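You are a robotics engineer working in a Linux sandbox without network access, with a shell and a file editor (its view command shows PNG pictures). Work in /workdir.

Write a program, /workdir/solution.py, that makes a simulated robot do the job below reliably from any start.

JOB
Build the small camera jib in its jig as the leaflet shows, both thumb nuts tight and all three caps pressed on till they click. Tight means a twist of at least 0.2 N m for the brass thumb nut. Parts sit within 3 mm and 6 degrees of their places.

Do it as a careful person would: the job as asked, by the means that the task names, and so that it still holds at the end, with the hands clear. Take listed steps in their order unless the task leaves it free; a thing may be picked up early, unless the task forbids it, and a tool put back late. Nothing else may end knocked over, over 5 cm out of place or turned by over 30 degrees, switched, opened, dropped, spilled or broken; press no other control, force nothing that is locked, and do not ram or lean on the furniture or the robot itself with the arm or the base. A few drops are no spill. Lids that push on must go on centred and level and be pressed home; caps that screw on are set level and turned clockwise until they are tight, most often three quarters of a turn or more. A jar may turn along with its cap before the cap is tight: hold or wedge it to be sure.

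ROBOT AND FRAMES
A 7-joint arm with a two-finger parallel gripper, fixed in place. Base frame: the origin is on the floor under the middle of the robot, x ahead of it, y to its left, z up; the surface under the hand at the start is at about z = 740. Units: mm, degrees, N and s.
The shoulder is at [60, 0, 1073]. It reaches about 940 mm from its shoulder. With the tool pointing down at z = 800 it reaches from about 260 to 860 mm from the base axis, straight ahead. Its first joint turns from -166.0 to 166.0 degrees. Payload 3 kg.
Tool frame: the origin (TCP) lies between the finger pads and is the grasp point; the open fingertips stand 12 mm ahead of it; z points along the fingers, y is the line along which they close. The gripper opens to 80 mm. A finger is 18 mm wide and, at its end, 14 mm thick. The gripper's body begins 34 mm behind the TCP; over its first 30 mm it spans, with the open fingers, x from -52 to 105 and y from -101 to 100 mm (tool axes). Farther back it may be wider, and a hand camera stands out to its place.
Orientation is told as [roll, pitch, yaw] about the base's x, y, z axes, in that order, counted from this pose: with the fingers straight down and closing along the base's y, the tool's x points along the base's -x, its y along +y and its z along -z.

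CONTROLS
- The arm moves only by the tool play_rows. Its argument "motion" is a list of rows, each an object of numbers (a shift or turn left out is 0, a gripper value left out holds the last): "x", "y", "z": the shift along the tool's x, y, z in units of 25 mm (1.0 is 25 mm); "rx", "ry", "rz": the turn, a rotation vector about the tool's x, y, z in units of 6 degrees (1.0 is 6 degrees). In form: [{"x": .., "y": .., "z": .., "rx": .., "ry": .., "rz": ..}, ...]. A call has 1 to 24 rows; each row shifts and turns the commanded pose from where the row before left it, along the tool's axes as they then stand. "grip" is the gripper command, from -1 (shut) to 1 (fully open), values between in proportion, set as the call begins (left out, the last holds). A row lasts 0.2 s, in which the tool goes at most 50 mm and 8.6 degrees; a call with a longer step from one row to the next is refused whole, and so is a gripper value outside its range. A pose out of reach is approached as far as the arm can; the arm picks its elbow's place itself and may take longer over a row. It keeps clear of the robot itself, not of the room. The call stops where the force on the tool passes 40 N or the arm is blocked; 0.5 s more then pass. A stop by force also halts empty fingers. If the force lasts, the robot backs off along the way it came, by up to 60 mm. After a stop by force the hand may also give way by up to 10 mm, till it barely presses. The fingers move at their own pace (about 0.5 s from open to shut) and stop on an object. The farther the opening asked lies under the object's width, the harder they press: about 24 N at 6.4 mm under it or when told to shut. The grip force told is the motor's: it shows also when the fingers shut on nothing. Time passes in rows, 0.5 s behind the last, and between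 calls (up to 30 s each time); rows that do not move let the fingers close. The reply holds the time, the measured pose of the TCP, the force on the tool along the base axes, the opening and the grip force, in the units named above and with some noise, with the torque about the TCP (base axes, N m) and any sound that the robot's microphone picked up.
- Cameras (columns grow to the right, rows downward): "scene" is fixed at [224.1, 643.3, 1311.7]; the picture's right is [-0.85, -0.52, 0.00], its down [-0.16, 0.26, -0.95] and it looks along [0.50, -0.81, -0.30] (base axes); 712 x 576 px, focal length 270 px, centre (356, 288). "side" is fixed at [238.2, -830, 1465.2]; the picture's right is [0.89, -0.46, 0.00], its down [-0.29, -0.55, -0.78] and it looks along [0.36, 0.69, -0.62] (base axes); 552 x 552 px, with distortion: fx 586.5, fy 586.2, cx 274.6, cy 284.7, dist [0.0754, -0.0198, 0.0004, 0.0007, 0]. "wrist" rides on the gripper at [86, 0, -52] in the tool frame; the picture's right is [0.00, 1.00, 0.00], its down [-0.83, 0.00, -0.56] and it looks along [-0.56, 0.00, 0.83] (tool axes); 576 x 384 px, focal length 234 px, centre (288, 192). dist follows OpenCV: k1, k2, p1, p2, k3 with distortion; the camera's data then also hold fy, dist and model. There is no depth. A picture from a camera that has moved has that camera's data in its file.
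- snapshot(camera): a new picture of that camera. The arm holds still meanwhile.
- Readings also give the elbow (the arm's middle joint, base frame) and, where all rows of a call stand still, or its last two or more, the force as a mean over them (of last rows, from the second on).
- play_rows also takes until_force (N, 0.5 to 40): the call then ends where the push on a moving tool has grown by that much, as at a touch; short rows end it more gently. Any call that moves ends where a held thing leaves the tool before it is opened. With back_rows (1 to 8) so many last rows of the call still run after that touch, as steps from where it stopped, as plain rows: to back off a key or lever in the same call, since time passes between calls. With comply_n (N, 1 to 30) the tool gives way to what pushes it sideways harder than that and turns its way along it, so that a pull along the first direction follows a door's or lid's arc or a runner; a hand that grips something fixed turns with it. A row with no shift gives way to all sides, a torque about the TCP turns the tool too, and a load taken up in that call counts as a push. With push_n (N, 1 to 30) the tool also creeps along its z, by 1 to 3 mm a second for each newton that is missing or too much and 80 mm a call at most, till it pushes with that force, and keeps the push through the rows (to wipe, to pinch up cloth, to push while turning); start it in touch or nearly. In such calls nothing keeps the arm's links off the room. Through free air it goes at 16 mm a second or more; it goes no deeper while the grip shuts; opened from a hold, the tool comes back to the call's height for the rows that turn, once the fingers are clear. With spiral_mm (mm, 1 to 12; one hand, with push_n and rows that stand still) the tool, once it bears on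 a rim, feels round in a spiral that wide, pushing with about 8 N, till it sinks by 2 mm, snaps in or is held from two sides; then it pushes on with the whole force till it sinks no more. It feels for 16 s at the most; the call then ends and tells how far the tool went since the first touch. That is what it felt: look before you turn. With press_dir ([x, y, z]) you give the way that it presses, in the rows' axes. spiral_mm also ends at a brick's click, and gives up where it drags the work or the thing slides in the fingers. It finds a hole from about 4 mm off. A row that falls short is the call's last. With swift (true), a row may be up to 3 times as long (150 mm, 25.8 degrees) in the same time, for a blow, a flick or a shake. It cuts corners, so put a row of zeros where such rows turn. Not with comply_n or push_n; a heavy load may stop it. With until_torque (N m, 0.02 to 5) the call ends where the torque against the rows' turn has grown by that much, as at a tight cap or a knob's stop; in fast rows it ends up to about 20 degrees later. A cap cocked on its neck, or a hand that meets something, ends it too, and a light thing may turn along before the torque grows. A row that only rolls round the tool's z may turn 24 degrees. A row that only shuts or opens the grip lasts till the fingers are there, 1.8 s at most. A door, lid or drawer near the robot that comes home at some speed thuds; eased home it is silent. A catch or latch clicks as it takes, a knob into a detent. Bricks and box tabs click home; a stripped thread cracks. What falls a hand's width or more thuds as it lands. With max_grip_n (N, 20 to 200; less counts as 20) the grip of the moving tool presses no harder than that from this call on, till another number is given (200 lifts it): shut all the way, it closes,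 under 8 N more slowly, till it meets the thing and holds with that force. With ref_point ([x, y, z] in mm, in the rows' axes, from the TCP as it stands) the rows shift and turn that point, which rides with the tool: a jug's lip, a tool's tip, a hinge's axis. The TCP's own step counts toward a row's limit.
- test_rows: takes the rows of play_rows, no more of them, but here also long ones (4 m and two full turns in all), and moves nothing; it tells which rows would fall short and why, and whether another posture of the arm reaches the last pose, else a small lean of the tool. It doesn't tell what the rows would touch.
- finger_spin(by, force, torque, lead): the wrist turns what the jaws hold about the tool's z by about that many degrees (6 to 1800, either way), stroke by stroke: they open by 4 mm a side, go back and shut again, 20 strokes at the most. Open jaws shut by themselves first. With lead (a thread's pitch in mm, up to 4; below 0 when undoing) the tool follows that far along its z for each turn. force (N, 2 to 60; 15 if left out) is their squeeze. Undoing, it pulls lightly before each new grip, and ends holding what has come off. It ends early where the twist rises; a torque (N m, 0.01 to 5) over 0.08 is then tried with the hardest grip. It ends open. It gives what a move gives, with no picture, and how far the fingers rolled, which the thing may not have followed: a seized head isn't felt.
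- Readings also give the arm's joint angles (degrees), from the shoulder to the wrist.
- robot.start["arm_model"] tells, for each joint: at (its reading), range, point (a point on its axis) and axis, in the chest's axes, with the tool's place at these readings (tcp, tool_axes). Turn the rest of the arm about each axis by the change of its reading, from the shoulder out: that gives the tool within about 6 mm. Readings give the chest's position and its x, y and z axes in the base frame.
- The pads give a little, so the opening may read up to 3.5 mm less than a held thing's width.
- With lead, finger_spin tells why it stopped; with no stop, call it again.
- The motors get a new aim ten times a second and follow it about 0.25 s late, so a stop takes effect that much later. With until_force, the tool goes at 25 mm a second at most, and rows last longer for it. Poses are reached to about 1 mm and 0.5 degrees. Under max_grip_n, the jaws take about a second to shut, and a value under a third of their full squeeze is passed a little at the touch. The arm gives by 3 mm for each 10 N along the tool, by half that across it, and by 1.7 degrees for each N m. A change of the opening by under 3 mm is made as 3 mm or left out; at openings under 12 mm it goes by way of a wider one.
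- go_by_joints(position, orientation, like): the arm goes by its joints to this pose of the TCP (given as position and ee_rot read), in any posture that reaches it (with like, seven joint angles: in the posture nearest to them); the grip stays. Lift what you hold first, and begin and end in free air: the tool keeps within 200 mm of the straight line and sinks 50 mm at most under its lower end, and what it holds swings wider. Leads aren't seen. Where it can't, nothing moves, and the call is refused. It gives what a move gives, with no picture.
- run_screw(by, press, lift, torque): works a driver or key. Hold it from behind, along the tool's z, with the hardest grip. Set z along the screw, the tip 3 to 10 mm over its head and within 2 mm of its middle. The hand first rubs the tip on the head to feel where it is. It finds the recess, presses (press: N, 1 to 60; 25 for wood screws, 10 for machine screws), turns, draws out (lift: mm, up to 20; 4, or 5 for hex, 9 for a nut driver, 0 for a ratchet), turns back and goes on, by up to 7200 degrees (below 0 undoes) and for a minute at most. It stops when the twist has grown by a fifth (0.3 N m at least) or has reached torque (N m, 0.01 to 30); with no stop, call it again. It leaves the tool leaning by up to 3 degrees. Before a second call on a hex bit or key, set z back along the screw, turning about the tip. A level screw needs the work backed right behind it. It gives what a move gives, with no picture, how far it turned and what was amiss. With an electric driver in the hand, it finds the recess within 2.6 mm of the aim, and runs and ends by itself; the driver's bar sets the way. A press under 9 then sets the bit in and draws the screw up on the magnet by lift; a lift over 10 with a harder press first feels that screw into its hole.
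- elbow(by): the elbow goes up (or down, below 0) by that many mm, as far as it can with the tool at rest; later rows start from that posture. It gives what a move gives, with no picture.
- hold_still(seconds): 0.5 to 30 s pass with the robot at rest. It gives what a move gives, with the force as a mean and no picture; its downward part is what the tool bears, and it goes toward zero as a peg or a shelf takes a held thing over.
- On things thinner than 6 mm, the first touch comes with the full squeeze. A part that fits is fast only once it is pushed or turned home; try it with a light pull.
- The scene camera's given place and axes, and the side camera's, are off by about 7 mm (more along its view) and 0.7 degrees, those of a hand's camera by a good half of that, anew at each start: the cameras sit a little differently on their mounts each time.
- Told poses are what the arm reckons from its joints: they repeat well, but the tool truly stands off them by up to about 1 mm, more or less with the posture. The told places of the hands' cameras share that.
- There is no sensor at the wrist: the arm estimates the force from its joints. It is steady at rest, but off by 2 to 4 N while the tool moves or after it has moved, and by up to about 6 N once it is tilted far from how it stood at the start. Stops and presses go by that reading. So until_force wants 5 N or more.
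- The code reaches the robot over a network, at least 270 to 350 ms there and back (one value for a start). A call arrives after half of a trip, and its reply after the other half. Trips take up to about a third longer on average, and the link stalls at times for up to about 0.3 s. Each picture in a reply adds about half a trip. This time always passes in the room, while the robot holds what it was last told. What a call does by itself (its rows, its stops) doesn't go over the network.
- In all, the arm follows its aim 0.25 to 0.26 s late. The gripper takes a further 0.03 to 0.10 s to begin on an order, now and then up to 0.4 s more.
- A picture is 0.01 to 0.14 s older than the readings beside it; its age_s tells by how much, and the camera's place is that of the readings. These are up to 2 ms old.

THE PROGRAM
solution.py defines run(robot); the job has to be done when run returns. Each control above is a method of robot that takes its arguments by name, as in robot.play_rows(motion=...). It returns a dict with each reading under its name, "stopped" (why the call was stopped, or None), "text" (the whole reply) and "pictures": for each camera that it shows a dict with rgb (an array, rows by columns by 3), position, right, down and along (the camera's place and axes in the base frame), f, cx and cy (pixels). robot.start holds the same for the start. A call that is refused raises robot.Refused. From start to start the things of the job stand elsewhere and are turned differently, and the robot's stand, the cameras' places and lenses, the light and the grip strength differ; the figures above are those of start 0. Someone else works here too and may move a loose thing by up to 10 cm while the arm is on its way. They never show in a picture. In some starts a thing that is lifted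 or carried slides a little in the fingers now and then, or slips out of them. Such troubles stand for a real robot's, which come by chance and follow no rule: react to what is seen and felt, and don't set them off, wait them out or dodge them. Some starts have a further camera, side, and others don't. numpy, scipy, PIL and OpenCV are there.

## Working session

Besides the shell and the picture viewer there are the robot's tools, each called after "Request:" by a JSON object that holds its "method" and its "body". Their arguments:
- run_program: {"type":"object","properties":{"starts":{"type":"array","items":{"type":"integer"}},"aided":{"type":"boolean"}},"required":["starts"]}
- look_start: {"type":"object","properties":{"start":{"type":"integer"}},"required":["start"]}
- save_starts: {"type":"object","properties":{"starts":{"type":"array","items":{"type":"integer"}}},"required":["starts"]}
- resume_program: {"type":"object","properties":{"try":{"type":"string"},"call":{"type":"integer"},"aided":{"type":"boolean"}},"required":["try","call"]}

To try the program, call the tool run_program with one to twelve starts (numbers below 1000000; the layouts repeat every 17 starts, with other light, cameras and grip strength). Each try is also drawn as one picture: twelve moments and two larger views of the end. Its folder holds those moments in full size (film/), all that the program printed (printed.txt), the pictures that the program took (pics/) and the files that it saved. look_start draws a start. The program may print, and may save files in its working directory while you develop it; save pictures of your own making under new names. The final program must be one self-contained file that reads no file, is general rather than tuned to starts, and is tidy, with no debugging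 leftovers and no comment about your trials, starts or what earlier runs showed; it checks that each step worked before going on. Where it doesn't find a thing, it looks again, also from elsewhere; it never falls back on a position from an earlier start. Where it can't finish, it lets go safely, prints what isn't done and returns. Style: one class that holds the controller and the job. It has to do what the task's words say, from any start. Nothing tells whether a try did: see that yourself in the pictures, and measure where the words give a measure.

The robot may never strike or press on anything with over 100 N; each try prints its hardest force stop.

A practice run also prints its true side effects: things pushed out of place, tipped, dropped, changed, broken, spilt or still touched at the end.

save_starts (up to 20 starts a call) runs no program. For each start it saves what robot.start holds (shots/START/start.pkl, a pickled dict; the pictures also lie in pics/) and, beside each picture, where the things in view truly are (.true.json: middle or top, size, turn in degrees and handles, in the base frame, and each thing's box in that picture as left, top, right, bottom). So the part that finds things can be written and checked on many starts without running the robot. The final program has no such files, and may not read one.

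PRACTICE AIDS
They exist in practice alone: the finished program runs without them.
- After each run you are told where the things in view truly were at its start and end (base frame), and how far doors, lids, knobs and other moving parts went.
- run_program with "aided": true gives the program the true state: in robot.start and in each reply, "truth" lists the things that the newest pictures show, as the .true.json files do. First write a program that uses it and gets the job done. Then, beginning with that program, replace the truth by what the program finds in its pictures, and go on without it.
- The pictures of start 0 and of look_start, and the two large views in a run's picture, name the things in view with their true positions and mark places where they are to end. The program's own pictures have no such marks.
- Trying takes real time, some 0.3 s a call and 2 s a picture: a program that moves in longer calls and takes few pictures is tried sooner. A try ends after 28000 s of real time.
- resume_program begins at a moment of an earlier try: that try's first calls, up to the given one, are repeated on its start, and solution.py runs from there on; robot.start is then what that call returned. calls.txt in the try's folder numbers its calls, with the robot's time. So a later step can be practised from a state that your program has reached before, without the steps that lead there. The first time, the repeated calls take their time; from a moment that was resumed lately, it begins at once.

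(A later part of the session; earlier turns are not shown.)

```bash
cd /workdir; ls; wc -l src/*; cat src/a_head.py src/b_geo.py
```

```text
dev
pics
runs
shots
solution.py
src
start0
   66 src/a_head.py
  148 src/b_geo.py
  471 src/c_vis.py
  104 src/d_hand.py
  758 src/e_job.py
   67 src/y_dev.py
 1614 total
"""Builds the small camera jib in its jig, guided by the wrist camera and by touch.

Lengths are mm, angles degrees, forces N. A pose is a 4 x 4 matrix; a part's own
frame stands in the middle of its foot, with x along its length.
"""
import itertools

import cv2
import numpy as np
from scipy.ndimage import gaussian_filter1d
from scipy.spatial import ConvexHull
from scipy.spatial.transform import Rotation

TABLE = 740.0                   # height of the bench
BENCH = (660.0, -130.0, TABLE)  # middle of the area that is searched
BENCH_RADIUS = 520.0
POCKET = 12.0                   # height of the jig's pocket floors over the bench
PITCH = 1.25                    # of the nuts' thread
NUT_TRAVEL = 7.0                # from where a nut is set on to its seat


class Record:
    """A bundle of named values."""

    def __init__(self, **values):
        vars(self).update(values)


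class Trouble(Exception):
    """A step did not go as planned."""


# ---------------------------------------------------------------- the kit
# Solids are ("box", x0, x1, y0, y1, z0, z1), or ("disc" | "pin", x, radius, z0, z1).
# Marks are further edges: ("hole", x, radius, z) or ("rim", x0, x1, y0, y1, z).


def kind(colour, level, solids, marks=(), count=1):
    """level is the height at which the part's colour patch lies around its middle."""
    first = solids[0]
    is_round = first[0] == "disc"
    half = (first[2], first[2]) if is_round else (first[2], first[4])
    return Record(colour=colour, level=level, solids=solids, marks=marks, count=count,
                  round=is_round, half=half, height=first[-1])


KIT = {
    "jig": kind("wood", 16, [("box", -78.5, 78.5, -220, 220, 0, 18), ("box", -31.5, 8.5, 170, 200, 18, 34)],
                [("rim", -64.8, 61.8, 41.7, 68.3, 17), ("rim", -48.8, 61.8, -198.3, -171.7, 17)]),
    "boom": kind("grey", 10, [("box", -200, 200, -12.5, 12.5, 0, 12), ("pin", -185, 6, 12, 49.5)],
                 [("hole", -55, 4.5, 11.3), ("hole", 185, 4.5, 11.3)]),
    "levelling bar": kind("grey", 12, [("box", -132, 132, -9, 9, 0, 12)],
                          [("hole", -120, 4.5, 11.3), ("hole", 120, 4.5, 11.3)]),
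    "mast bracket": kind("blue", 9, [("box", -62, 62, -12.5, 12.5, 0, 14), ("box", -62, -54.5, -12.5, 12.5, 14, 39),
                                     ("pin", -10, 4, 14, 42), ("pin", 45, 4, 14, 42)]),
    "camera bracket": kind("orange", 9, [("box", -54, 54, -12.5, 12.5, 0, 14), ("box", -54, -49, -44.5, 12.5, 8, 43),
                                         ("pin", -18, 4, 14, 45), ("pin", 37, 4, 14, 45)]),
    "large counterweight": kind("grey", 10, [("disc", 0, 28, 0, 14)], [("hole", 0, 6.4, 13.3)]),
    "small counterweight": kind("grey", 11, [("disc", 0, 22, 0, 12)], [("hole", 0, 6.4, 11.3)]),
    "thumb nut": kind("yellow", 9, [("disc", 0, 12.7, 4, 16), ("disc", 0, 9.5, 0, 4)], [("hole", 0, 3.9, 16)], count=2),
    "post cap": kind("yellow", 9, [("disc", 0, 14, 0, 16.8)]),
    "pin cap": kind("red", 7, [("disc", 0, 10, 0, 14.5)], count=2),
    "spacer": kind("grey", 5, [("disc", 0, 11, 0, 8)], [("hole", 0, 4.3, 7.3)], count=4),
}
PARTS = list(KIT)[1:]
LEAFLET = Record(half=(15.0, 212.0), depth=192.0, height=262.0, lean=30.0)


# ---------------------------------------------------------------- geometry

def turn(axis, degrees):
    return Rotation.from_euler(axis, degrees, degrees=True).as_matrix()


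def frame(position, rotation=np.eye(3)):
    pose = np.eye(4)
    pose[:3, :3], pose[:3, 3] = rotation, position
    return pose


def flat(x, y, z, yaw=0.0):
    return frame((x, y, z), turn("z", yaw))


def inverse(pose):
    return frame(-pose[:3, :3].T @ pose[:3, 3], pose[:3, :3].T)


def carry(pose, points):
    return np.asarray(points, float) @ pose[:3, :3].T + pose[:3, 3]


def heading(pose):
    return np.degrees(np.arctan2(pose[1, 0], pose[0, 0]))


def slant(pose):
    return np.degrees(np.arccos(np.clip(pose[2, 2], -1, 1)))


def is_tilted(thing):
    return slant(thing.pose) > 0.5


def wrap(degrees):
    return (degrees + 180.0) % 360.0 - 180.0


def apart(a, b):
    """Distance of two poses, seen from above."""
    return np.linalg.norm(a[:2, 3] - b[:2, 3])


def corners(box):
    return np.array(list(itertools.product(box[0:2], box[2:4], box[4:6])), float)


def line(a, b, step):
    a, b = np.array(a, float), np.array(b, float)
    length = np.linalg.norm(b - a)
    count = max(2, int(length / step))
    return a + np.outer((np.arange(count) + 0.5) / count, b - a), np.tile((b - a) / length, (count, 1))


def circle(x, radius, z, step):
    angle = np.linspace(0, 2 * np.pi, max(16, int(2 * np.pi * radius / step)), endpoint=False)
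    cos, sin = np.cos(angle), np.sin(angle)
    return np.c_[x + radius * cos, radius * sin, z + 0 * cos], np.c_[-sin, cos, 0 * cos]


def rectangle(x0, x1, y0, y1, z, step):
    ends = [(x0, y0, z), (x1, y0, z), (x1, y1, z), (x0, y1, z)]
    return [line(ends[i - 1], ends[i], step) for i in range(4)]


def edges(name, eye):
    """Points and directions of a part's edges as they show from eye, in its own frame."""
    shape = KIT[name]
    step = 2.0 if shape.round else 5.0 if name == "jig" else 3.0
    found = []
    for form, *size in list(shape.solids) + list(shape.marks):
        if form == "box":
            found += rectangle(*size[:4], size[5], step)
            if size[4] < shape.height:
                found += rectangle(*size[:4], size[4], step)
            found += [line((x, y, size[4]), (x, y, size[5]), step) for x in size[:2] for y in size[2:4]]
        elif form == "rim":
            found += rectangle(*size, 2.5)
        elif form == "hole":
            found.append(circle(*size, 1.5))
        else:
            x, radius, z0, z1 = size
            if form == "disc":
                found += [circle(x, radius, z0, step), circle(x, radius, z1, step)]
            way = eye[:2] - (x, 0)
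            spread = np.arccos(min(1.0, radius / (np.linalg.norm(way) + 1e-9)))
            for angle in np.arctan2(way[1], way[0]) + np.array([-spread, spread]):
                side = (x + radius * np.cos(angle), radius * np.sin(angle))
                found.append(line((*side, z0), (*side, z1 - 2 * (form == "pin")), 2.0))
    return np.vstack([f[0] for f in found]), np.vstack([f[1] for f in found])


def hidden(name, points, eye):
    """Which of the points the part's solids hide from eye, all in its own frame."""
    points = points + (0, 0, 1.0) * ((points[:, 2:] < KIT[name].height) & (points[:, 2:] > KIT[name].height - 1.05))
    ray = eye - points
    ray[np.abs(ray) < 1e-6] = 1e-6
    blocked = np.zeros(len(points), bool)
    for form, *size in KIT[name].solids:
        if form == "box":
            a, b = (np.add(size[0::2], 0.2) - points) / ray, (np.add(size[1::2], -0.2) - points) / ray
            enter, leave = np.minimum(a, b).max(1), np.maximum(a, b).min(1)
        else:
            x, radius, z0, z1 = size
            off = points[:, :2] - (x, 0)
            square = (ray[:, :2] ** 2).sum(1)
            middle = -(off * ray[:, :2]).sum(1) / square
            chord = np.sqrt(np.maximum(middle ** 2 - ((off ** 2).sum(1) - (radius - 0.2) ** 2) / square, 0))
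            a, b = (z0 + 0.2 - points[:, 2]) / ray[:, 2], (z1 - 0.2 - points[:, 2]) / ray[:, 2]
            enter, leave = np.maximum(middle - chord, np.minimum(a, b)), np.minimum(middle + chord, np.maximum(a, b))
        blocked |= (leave > enter) & (leave > 0) & (enter < 1)
    return blocked


def skins(name):
    """For each solid of a thing, points that cover it, in its own frame."""
    if name == "leaflet":
        front, side = -LEAFLET.half[0], LEAFLET.half[1]
        return [np.vstack([edge[0] for z in np.arange(0, LEAFLET.height, 9.0) for edge in rectangle(
            front + z * np.tan(np.radians(LEAFLET.lean)), front + LEAFLET.depth, -side, side, z, 14.0)])]
    clouds = []
    for form, *size in KIT[name].solids:
        if form == "box":
            step = 8.0 if size[3] - size[2] > 100 else 5.0
            axes = [np.linspace(a, b, int((b - a) / step) + 2) for a, b in zip(size[0::2], size[1::2])]
            grid = np.array(list(itertools.product(*axes)))
            outer = (grid[:, 2] == size[5]) | np.isin(grid[:, 0], size[:2]) | np.isin(grid[:, 1], size[2:4])
            clouds.append(grid[outer])
        else:
            x, radius, z0, z1 = size
            rings = [circle(x, radius, z, 4.0)[0] for z in np.linspace(z0, z1, int((z1 - z0) / 8) + 2)]
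            clouds.append(np.vstack(rings + [circle(x, radius / 2, z1, 6.0)[0]]))
    return clouds


SKINS = {name: skins(name) for name in [*KIT, "leaflet"]}
HULLS = {name: [cloud[ConvexHull(cloud).vertices] for cloud in clouds] for name, clouds in SKINS.items()}


def finger_boxes(opening):
    """The fingers as boxes (x0, x1, y0, y1, z0, z1) in the tool's frame."""
    h = opening / 2
    steps = [(9, h, h + 14, -9, 12), (9.5, h + 2, h + 19, -17, -9), (10.5, h + 5, h + 27, -34, -17)]
    return [(-x, x, *sorted((side * y0, side * y1)), z0, z1) for x, y0, y1, z0, z1 in steps for side in (1, -1)]
```

```bash
cd /workdir; cat src/d_hand.py
```

```text
# ---------------------------------------------------------------- the hand

SHOULDER = np.array([60.0, 0.0, 1073.0])
CAMERA = np.array([86.0, 0.0, -52.0])
SIGHT = np.array([-0.563, 0.0, 0.8265])
HAND_BOXES = [(-20, 20, -102, 102, -64, -34), (-32, 32, -102, 102, -150, -64), (72, 112, -14, 14, -85, -44),
              (-52, -20, -45, 45, -110, -45), (-50, 72, -50, 50, -290, -85)]


def hand(position, yaw, lean=0.0):
    """A tool pose with the fingers down; lean swings their tips away from the camera's side."""
    return frame(position, turn("z", yaw) @ turn("y", -lean) @ np.diag([-1.0, 1.0, -1.0]))


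def lifted(pose, by):
    return flat(0, 0, by) @ pose


def bearing(point):
    return np.degrees(np.arctan2(point[1] - SHOULDER[1], point[0] - SHOULDER[0]))


def wrist_yaw(tool):
    """The hand's yaw, counted so that it never passes through the last joint's stop."""
    middle = bearing(tool[:3, 3]) + 45
    return middle + wrap(np.degrees(np.arctan2(-tool[0, 1], tool[1, 1])) - middle)


def in_span(tool, spare=0.0):
    way = SHOULDER - carry(tool, (0, 0, -207))
    along = way @ tool[:3, 2]
    return 240 < np.hypot(along, np.sqrt(way @ way - along ** 2) - 88) < 712 - spare


def in_reach(tool, spare=0.0):
    return in_span(tool, spare) and -100 < wrist_yaw(tool) - bearing(tool[:3, 3]) < 190


def between(start, goal, step, swing):
    """Poses from start (left out) to goal, at most step and swing apart."""
    yaws = wrist_yaw(start), wrist_yaw(goal)
    first, last = (turn("z", -yaw) @ pose[:3, :3] for yaw, pose in zip(yaws, (start, goal)))
    tilt = Rotation.from_matrix(last @ first.T).as_rotvec()
    angle = np.hypot(yaws[1] - yaws[0], np.degrees(np.linalg.norm(tilt)))
    count = int(np.ceil(max(np.linalg.norm(goal[:3, 3] - start[:3, 3]) / step, angle / swing, 1)))
    return [frame(start[:3, 3] + part * (goal[:3, 3] - start[:3, 3]),
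                  turn("z", yaws[0] + part * (yaws[1] - yaws[0]))
                  @ Rotation.from_rotvec(part * tilt).as_matrix() @ first)
            for part in np.arange(1, count + 1) / count]


def row(start, goal):
    step = inverse(start) @ goal
    values = [*step[:3, 3] / 25, *Rotation.from_matrix(step[:3, :3]).as_rotvec(degrees=True) / 6]
    return dict(zip(("x", "y", "z", "rx", "ry", "rz"), map(float, values)))


def cloud(things):
    return np.vstack([carry(thing.pose, skin) for thing in things for skin in SKINS[thing.name]] + [np.zeros((1, 3))])


def gap(solids, pose, points):
    """The least distance between the points and solids that stand in pose's frame."""
    points = carry(inverse(pose), points[((points[:, :2] - pose[:2, 3]) ** 2).sum(1) < 260 ** 2])
    least = 99.0
    for form, *size in solids if len(points) else ():
        if form == "box":
            out = np.maximum(np.array(size[0::2]) - points, points - size[1::2])
        else:
            out = np.c_[np.hypot(points[:, 0] - size[0], points[:, 1]) - size[1],
                        np.maximum(size[2] - points[:, 2], points[:, 2] - size[3])]
        least = min(least, (np.sqrt((np.maximum(out, 0) ** 2).sum(1)) + np.minimum(out.max(1), 0)).min())
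    return least


def room(tool, opening, points):
    """Free space about the hand; the body counts as 1.5 mm larger than it is, and the table is in its way."""
    fingers = [("box", *box) for box in finger_boxes(opening)]
    lowest = min(carry(tool, corners(box))[:, 2].min() for box in HAND_BOXES) - TABLE
    return min(gap(fingers, tool, points), gap([("box", *box) for box in HAND_BOXES], tool, points) - 1.5, lowest - 1.5)


def grip(x, tips, width, cost=0.0, y=0.0, any_yaw=False):
    """Where a part may be held: tips is the fingertips' height over its foot."""
    return Record(x=x, y=y, tips=tips, width=width, cost=cost, any_yaw=any_yaw)


GRIPS = {name: [grip(0, tips, 2 * KIT[name].half[0], any_yaw=True)] for name, tips in (
    ("spacer", 2.3), ("thumb nut", 5.0), ("pin cap", 3.5), ("post cap", 4.0),
    ("large counterweight", 2.5), ("small counterweight", 2.5))}
GRIPS["boom"] = [grip(-15 + off, 3, 25, abs(off) / 2) for off in (0, -12, 12, -30, 30)]
GRIPS["levelling bar"] = [grip(off, 4.5, 18, abs(off) / 3) for off in (0, -15, 15, -30, 30, -50, 50)]
GRIPS["mast bracket"] = [grip(-8, 8.2, 25), grip(-28, 8.2, 25, 8),
                         grip(-10, 22, 8, 12, any_yaw=True), grip(-58, 22, 25, 25)]
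GRIPS["camera bracket"] = [grip(-12, 8.2, 25), grip(-28, 8.2, 25, 8), grip(5, 8.2, 25, 8),
                           grip(-18, 22, 8, 12, any_yaw=True), grip(-51.5, 22, 57, 25, y=-16)]


def holding(pose, hold, yaw, lean):
    """The tool's pose when it has the part in that hold."""
    rise = hold.tips + 12 * np.cos(np.radians(lean)) + 9 * abs(np.sin(np.radians(lean)))
    return hand(carry(pose, (hold.x, hold.y, rise)), yaw, lean)
```

```bash
cd /workdir; sed -n 1,400p src/e_job.py
```

```text
# ---------------------------------------------------------------- the job

class JibBuilder:
    """Moves the arm, keeps a map of the bench and works through the leaflet's steps."""

    def __init__(self, robot):
        self.robot = robot
        self.reading = robot.start
        self.mount = np.eye(4)  # how the camera sits on its told pose
        self.table = None       # the bench's hue in this light
        self.jig = None
        self.fixed = []         # the jig, the leaflet and the mounted parts
        self.loose = []         # the parts that are still to be mounted
        self.bumps = []         # where the fingertips have met something unmapped
        self.doubtful = set()   # names of parts that may have tumbled
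        self.held = None
        self.in_hand = None     # the held part's pose in the tool's frame
        self.held_width = None
        self.clicked = False

    # ------------------------------------------------------------ moving

    @property
    def tool(self):
        rotation = Rotation.from_euler("xyz", self.reading["ee_rot"], degrees=True).as_matrix()
        return frame(self.reading["position"], rotation @ np.diag([-1.0, 1.0, -1.0]))

    @property
    def opening(self):
        return self.reading["grip_width"]

    def play(self, rows, **options):
        """Plays the rows; tells why they were stopped, if they were."""
        try:
            self.reading = self.robot.play_rows(motion=rows, **options)
        except self.robot.Refused as refusal:
            raise Trouble(f"a move was refused ({refusal})") from refusal
        DEV.reply(self, options)  #dev
        self.clicked |= "snap" in str(self.reading.get("heard"))
        if self.held and "left the tool" in str(self.reading["stopped"]):
            thing, self.held = self.held, None
            self.loose.remove(thing)
            raise Trouble(f"the {thing.name} slipped out of the fingers")
        if self.held and self.opening < self.held_width - 5:
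            self.held_width, self.in_hand = self.opening, flat(0, 0, 30) @ self.in_hand
            raise Trouble(f"the {self.held.name} hangs by a thinner place")
        return self.reading["stopped"]

    def follow(self, poses, **options):
        """Goes through the poses, one a row."""
        for first in range(0, len(poses), 24):
            part = poses[first:first + 24]
            if self.play([row(a, b) for a, b in zip([self.tool] + part, part)], **options):
                break
        return self.reading["stopped"]

    def move(self, goal, step=20.0, **options):
        return self.follow(between(self.tool, goal, step, 7.0), **options)

    def rise(self, by, step=20.0, **options):
        return self.move(lifted(self.tool, by), step, **options)

    def settle(self, goal):
        """Takes out what is left of the error after a move."""
        for _ in range(2):
            miss = inverse(self.tool) @ goal
            if np.linalg.norm(miss[:3, 3]) < 0.8 and Rotation.from_matrix(miss[:3, :3]).magnitude() < np.radians(0.3):
                return
            self.move(goal)

    def set_jaws(self, opening):
        return self.play([{"x": 0.0}], grip=float(np.clip(opening / 40 - 1, -1, 1)))

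    def shut(self):
        """Shuts the fingers. The jolt as they meet a part may halt them; then they are shut again, a little higher."""
        if self.set_jaws(0):
            self.rise(0.8)
            self.set_jaws(0)

    def push(self, force, rows=8, **options):
        """Presses straight down with the force."""
        return self.play([{"x": 0.0}] * rows, push_n=force, press_dir=(-self.tool[2, :3]).tolist(), **options)

    def roll(self, angle, step, sink=0.0):
        """Turns the hand about its own axis, clockwise as seen from above."""
        count = int(np.ceil(abs(angle) / step))
        return self.play([{"rz": angle / count / 6, "z": sink / count / 25}] * count)

    def others(self, but=None):
        return [other for other in self.fixed + self.loose if other is not but and other is not self.held]

    def obstacles(self, but=None):
        """Points on all that is known to be in the way."""
        return np.vstack([cloud(self.others(but)), *self.bumps])

    def is_clear(self, tool, points):
        if self.held and gap(KIT[self.held.name].solids, tool @ self.in_hand, points) < 7:
            return False
        return in_span(tool, -4) and room(tool, self.opening, points) > 7

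    def route(self, goal):
        """The lowest clear way to the goal: up, across and down."""
        start, points = self.tool, self.obstacles()
        under = start[2, 3] - (start @ self.in_hand)[2, 3] if self.held else 15
        level = max(start[2, 3], goal[2, 3], TABLE + 58 + under)
        for rise, pull in sorted(itertools.product((0, 15, 30, 50, 80, 120), (0, 50, 100, 170)), key=sum):
            ends = [lifted(pose, level + rise - pose[2, 3]) for pose in (start, goal)]
            inward = [frame(-pull * turn("z", bearing(pose[:3, 3]))[:, 0]) @ pose for pose in ends]
            way = [ends[0], *(inward if pull else []), ends[1]]
            if all(self.is_clear(pose, points) for a, b in zip(way, way[1:]) for pose in between(a, b, 20, 8)):
                return way + [goal]
        raise Trouble("there is no clear way")

    def travel(self, goal):
        """Goes to the goal; with a part in hand it makes sure of that before it comes down."""
        way = self.route(goal)
        for leg in (way[:-1], way[-1:]) if self.held else (way,):
            poses, last = [], self.tool
            for corner in leg:
                if not np.allclose(corner, last, atol=0.01):
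                    poses += between(last, corner, 40.0 if apart(last, corner) > 1 else 25.0, 7.5) + [corner]
                last = corner
            DEV.drop(self, poses)  #dev
            if poses and self.follow(poses[:-1]):
                raise Trouble(f"the arm was stopped on its way ({self.reading['stopped']})")
        if np.linalg.norm(self.tool[:3, 3] - goal[:3, 3]) > 6:
            raise Trouble("the arm fell short")

    # ------------------------------------------------------------ looking

    def look(self):
        reply = self.robot.snapshot(camera="wrist")
        DEV.snap(self, reply)  #dev
        return make_view(reply["pictures"]["wrist"], self.tool, self.opening, self.mount)

    def look_from(self, pose):
        self.travel(pose)
        return self.look()

    def look_at(self, point, distance, yaw):
        """A view of the point from the pose, as near to yaw and upright as may be, that is free and in reach."""
        points = self.obstacles()
        choices = itertools.product(range(-180, 180, 15), (0, -12, 12, -24, 24), (1.0, 1.25, 1.6))
        for off, lean, scale in sorted(choices, key=lambda c: abs(c[0]) + 2 * abs(c[1]) + 150 * c[2]):
            pose = hand((0, 0, 0), yaw + off, lean)
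            pose[:3, 3] = point - carry(pose, CAMERA + scale * distance * SIGHT)
            if pose[2, 3] > TABLE + 75 and in_reach(pose, 5) and room(pose, 80, points) > 15:
                return self.look_from(pose)
        raise Trouble("there is no place to look from")

    def survey(self, shift=0.0):
        """Pictures of the whole bench."""
        fan = [(25, 480, 950, -20), (-8, 480, 950, -20), (-42, 480, 950, -20),
               (-36, 690, 930, -5), (-10, 640, 930, -12), (16, 690, 930, -5)]
        self.set_jaws(80)
        views = []
        for angle, out, height, lean in fan:
            x, y = (SHOULDER + turn("z", angle + shift) @ (out, 0, 0))[:2]
            views.append(self.look_from(hand((x, y, height), angle + shift, lean)))
        return views

    def find_jig(self):
        """Finds the jig and the leaflet, and learns from the jig how the camera sits. Gives the views."""
        sides = [(-30, 180, 0, 22), (-70, 150, 0, -22), *((-50, 160, yaw, 0) for yaw in (-90, -45, 0, 45, 90)),
                 (-20, 160, 135, -11), (-10, 170, 165, 0)]
        for shift in (0, 15, -15):
            views = self.survey(shift)
            self.table = table_hue(views)
            for rough in search("jig", views, self.table, BENCH, 400, []):
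                ring = [self.look_from(hand(carry(rough.pose, (x, 0, z)), heading(rough.pose) + yaw, lean))
                        for x, z, yaw, lean in sides]
                result = calibrate(ring, rough)
                DEV.log("agreed", result.agreed)  #dev
                if result.agreed >= len(ring) - 2:
                    self.mount, self.jig = result.mount, Record(name="jig", pose=result.pose)
                    views += ring[:-2]  # the last two have the arm in them
                    for view in views:
                        view.pose = view.told @ self.mount
                    behind = carry(self.jig.pose, (150, 30, 0))
                    yaws = heading(self.jig.pose) - 45, heading(self.jig.pose) + 45
                    self.fixed = [self.jig] + search("leaflet", views, self.table, behind, 250, [self.jig], yaws)
                    DEV.log("jig", [(t.name, t.pose[:3, 3], heading(t.pose)) for t in self.fixed])  #dev
                    return views
        raise Trouble("the jig was not found")

    def missing(self, name):
        return KIT[name].count - sum(thing.name == name for thing in self.fixed + self.loose)

    def map_parts(self, views):
        """Finds all parts that are not mounted yet. One that does not show this time stays on the map as it was."""
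        before, self.loose, self.bumps = self.loose, [], []
        for name in PARTS:
            if self.missing(name):
                found = find(name, views, self.table, BENCH, BENCH_RADIUS, self.others(), self.missing(name))
                kept = [old for old in before
                        if old.name == name and all(apart(old.pose, new.pose) > 20 for new in found)]
                ranked = sorted(found + kept, key=lambda thing: -thing.score * (0.7 if thing in kept else 1))
                self.loose += ranked[:self.missing(name)]
        DEV.things(self.loose)  #dev

    def study(self, thing):
        """Measures from four sides how a part lies that may have tumbled. Tells whether it was made out."""
        shape = KIT[thing.name]
        middle = carry(thing.pose, (0, 0, shape.height / 2))
        self.set_jaws(80)
        views = [self.look_at(middle, 150 + 0.55 * shape.half[0], bearing(middle) + off) for off in (-80, 0, 80, 160)]
        found = find_fallen(thing, views, self.table, self.jig, self.others(thing))
        DEV.study(self, thing, found)  #dev
        if found.score > 0.43:
            thing.pose = found.pose
        return found.score > 0.43

    def search_fallen(self, name, views):
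        """Looks for a part that has tumbled, or has come to lie on the jig or on another part."""
        top = lifted(self.jig.pose, KIT["jig"].height)
        views = views + [self.look_at(carry(top, (0, y, 0)), 230, off) for y, off in ((-140, -40), (0, 0), (140, 40))]
        roughs = []
        for height in (6, 20, 46):
            middle = np.add(BENCH, (0, 0, height))
            roughs += search(name, views, self.table, middle, BENCH_RADIUS, self.others(), most=2)
        DEV.things(roughs)  #dev
        tried = []
        for rough in sorted(roughs, key=lambda rough: -rough.score):
            if self.missing(name) and len(tried) < 3 and all(apart(rough.pose, other) > 25 for other in tried):
                tried.append(rough.pose)
                if self.study(rough):
                    self.loose.append(rough)

    def locate(self, name):
        """The nearest loose part of that name; if none is on the map, it is looked for from other places."""
        for shift in (8, -8, 16, None):
            things = [thing for thing in self.loose if thing.name == name]
            if things:
                return min(things, key=lambda thing: (is_tilted(thing), apart(thing.pose, self.tool)))
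            if shift is not None:
                views = self.survey(shift)
                self.map_parts(views)
                if self.missing(name):
                    self.search_fallen(name, views)
        raise Trouble(f"no {name} was found")

    def inspect(self, thing, side=0):
        """Measures a loose part from close by, and follows it if it has been moved."""
        shape = KIT[thing.name]
        place = thing.pose[:3, 3].copy()
        yaw = bearing(place) + side
        if shape.half[0] > 100:
            yaw += wrap(2 * (heading(thing.pose) + 90 - yaw)) / 2
        distance = 150 + 0.45 * shape.half[0]
        self.set_jaws(80)
        for far, radius, off in ((distance, 12, 0), (distance + 130, 125, 0), (distance, 30, 50)):
            view = self.look_at(place + (0, 0, shape.height / 2), far, yaw + off)
            for found in find(thing.name, [view], self.table, place, radius, self.others(thing)):
                DEV.log("  seen", thing.name, found.pose[:3, 3], heading(found.pose), found.score, "was", place)  #dev
                thing.pose = found.pose
                if far > distance and apart(found.pose, frame(place)) > 5:
                    self.inspect(thing)
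                return
        self.loose.remove(thing)
        raise Trouble(f"the {thing.name} is not where it was")

    # ------------------------------------------------------------ gripping

    def best_hold(self, thing, target, leans, worst=12):
        """The best way to take the part and to let go of it at target, or None."""
        shape, points, plans = KIT[thing.name], self.obstacles(but=thing), []

        def best(pose, hold, offs, lean, spares):
            own, options = cloud([Record(name=thing.name, pose=pose)]), []
            for off in offs:
                tool = holding(pose, hold, heading(pose) + off, lean)
                for spare in spares if in_reach(tool) and in_reach(lifted(tool, 60), -3) else ():
                    opening, twist = hold.width + spare, abs(wrist_yaw(tool) - bearing(tool[:3, 3]))
                    free = min(room(tool, opening, points), room(tool, opening, own) + 4)
                    if free > 1.5:
                        cost = twist / 15 + 1.5 * max(0, 7 - free) + (16 - spare) / 3
                        options.append(Record(cost=cost, tool=tool, opening=opening))
                    if free > 7:
                        break
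            return min(options, key=lambda option: option.cost, default=None)

        for hold, lean in itertools.product(GRIPS[thing.name], leans):
            cost = hold.cost + abs(lean) / 2
            if hold.cost > worst or any(plan.cost < cost + 6 for plan in plans):
                continue
            offs = range(0, 360, 15) if hold.any_yaw else (0, 180)
            for some in [offs] if shape.round else [[off] for off in offs]:
                take = best(thing.pose, hold, some, lean, (16, 10, 6))
                for early in (0, 4, 8, 12) if thing.name == "levelling bar" else (0,):
                    put = take and best(lifted(target, early), hold, some, lean, (8,))
                    if put:
                        plans.append(Record(cost=cost + take.cost + put.cost + early / 2, hold=hold, lean=lean,
                                            take=take, put=put, early=early))
        return min(plans, key=lambda plan: plan.cost, default=None)

    def pick(self, thing, plan):
        """Grips the part as planned. Tells whether it is in the fingers."""
        DEV.log("  pick", thing.name, plan.hold.x, plan.hold.tips, "lean", plan.lean, "yaw", wrist_yaw(plan.take.tool), "open", plan.take.opening, "early", getattr(plan, "early", None), "left", getattr(plan, "left", None), "cost", plan.cost)  #dev
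        goal, own = plan.take.tool, cloud([thing])
        top = own[np.linalg.norm(own - goal[:3, 3], axis=1) < 80, 2].max()
        above = lifted(goal, max(top + 17 - goal[2, 3], 25))
        self.travel(above)
        self.set_jaws(plan.take.opening)
        self.settle(above)
        still = fit(self.look(), [thing], thing.pose, (2, 2, 0, 0, 0, 1), (3, 3, 0, 0, 0, 0), self.others(thing), 80)
        DEV.log("  still", still.change, still.share)  #dev
        off = np.linalg.norm(still.change[:2])
        if still.share < (0.4 if off < 2 else 0.5) or off > 6:
            return False
        if off > 2:
            halfway = thing.pose @ nudge(still.change / 2) @ inverse(thing.pose)
            thing.pose, goal = halfway @ thing.pose, halfway @ goal
        if self.move(goal, 5, until_force=10):
            self.bumps += [carry(self.tool, (0, side * (self.opening / 2 + 7), 12)) for side in (1, -1)]
        else:
            self.shut()
            least, most = (4, 80) if is_tilted(thing) else (plan.hold.width - 4, plan.hold.width + 0.8)
            if least < self.opening < most:
                pose = flat(*thing.pose[:3, 3], wrist_yaw(goal)) if KIT[thing.name].round else thing.pose
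                # The pads centre the part and turn it square to themselves.
                self.held, self.held_width, self.in_hand = thing, self.opening, inverse(goal) @ pose
                self.in_hand[[0, 2], 3] = (inverse(self.tool) @ pose)[[0, 2], 3]
                return True
            self.set_jaws(plan.take.opening)
        self.move(above)
        return False

    def has_slid(self, view):
        """Whether the held part shows clearly elsewhere in the fingers than it was taken."""
        thing = Record(name=self.held.name, pose=self.tool @ self.in_hand)
        taken = fit(view, [thing], self.tool, (1, 0.3, 0.3, 0.3, 0.5, 0.3), (1, 0, 0, 0, 0, 0), focus=60)
        free = fit(view, [thing], self.tool, (4, 0.3, 4, 0.3, 10, 0.3), (8, 0, 8, 0, 20, 0), focus=60)
        ends = carry(thing.pose, np.vstack(HULLS[thing.name]))
        shift = np.linalg.norm(carry(free.motion, ends) - ends, axis=1).max()
        DEV.log("  hold", taken.change, taken.share, "wide", free.change, free.share, "shift", shift)  #dev
        return shift > 4 and free.share > max(taken.share + 0.25, 0.6)

    def release(self, opening):
        self.held = None
        self.set_jaws(opening)
        self.rise(40)

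    def set_down(self, spot):
        """Puts the held part on the table."""
        thing = self.held
        if KIT[thing.name].round:
            swing = bearing(spot[:3, 3]) - bearing(self.tool[:3, 3])
            spot = flat(*spot[:3, 3], heading(self.tool @ self.in_hand) + swing)
        self.travel(lifted(spot, 20) @ inverse(self.in_hand))
        self.rise(-55, 4, until_force=7)
        thing.pose = spot
        self.release(self.opening + 14)

    def free_spot(self, thing, yaw):
        """A place on the table, between the robot and the jig, with room about it."""
        solids, points = KIT[thing.name].solids, self.obstacles(but=thing)
        spots = [flat(*carry(self.jig.pose, (x, y, 0)), yaw)
                 for x, y in itertools.product(range(-270, -140, 20), range(-260, 261, 20))]
        return max(spots, key=lambda spot: min(gap(solids, spot, points), 60) - apart(spot, thing.pose) / 25)

    def fingertips_on(self, point, but):
        """The best pose for pressing on the point with the shut fingers."""
        points, options = self.obstacles(but), []
        for lean, off in itertools.product((0, 4, 8, 14), range(-90, 91, 15)):
            tool = holding(frame(point), grip(0, 0, 0), bearing(point) + off, lean)
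            if in_reach(tool):
                options.append((min(room(tool, 0, points), 6) - abs(off) / 100 - lean / 4, tool))
        if not options:
            raise Trouble("the place is out of reach")
        return max(options, key=lambda option: option[0])[1]

    def drag(self, thing, way, far, over_rim=False):
        """Draws a part along with the fingertips on its top. With only their edge on its leading rim, it tips over."""
        middle = carry(thing.pose, (0, 0, KIT[thing.name].height / 2))
        body = carry(thing.pose, SKINS[thing.name][0])
        top = np.r_[middle[:2], body[np.linalg.norm(body - middle, axis=1) < 30, 2].max()]
        tool = self.fingertips_on(top + 2 * way, thing)
        if over_rim:
            tool = frame(way * (np.abs(way @ tool[:3, :2]) @ (9, 14))) @ tool
        DEV.log("  drag", thing.name, way, far, wrist_yaw(tool), over_rim)  #dev
        self.travel(lifted(tool, 30))
        self.set_jaws(0)
        self.settle(lifted(tool, 10))
        self.move(lifted(tool, -4), 5, until_force=6)
        self.move(frame(far * way) @ self.tool, 3, push_n=12)
        self.rise(40)
        thing.pose = frame((far - 5) * way) @ thing.pose

    def drag_free(self, thing):
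        """Draws a part that lies too close to something else away from it; if it is hemmed in, a neighbour instead."""
        options = []
        for mover in self.loose:
            if mover is thing or gap(KIT[thing.name].solids, thing.pose, cloud([mover])) < 25:
                solids, points = KIT[mover.name].solids, self.obstacles(but=mover)
                for way in (turn("z", angle)[:, 0] for angle in range(0, 360, 15)):
                    now, *then = (gap(solids, frame(far * way) @ mover.pose, points) for far in (0, 10, 20, 30))
                    options.append((np.mean(then) - now + 8 * (mover is thing), mover, way))
        self.drag(*max(options, key=lambda option: option[0])[1:], 30)
```

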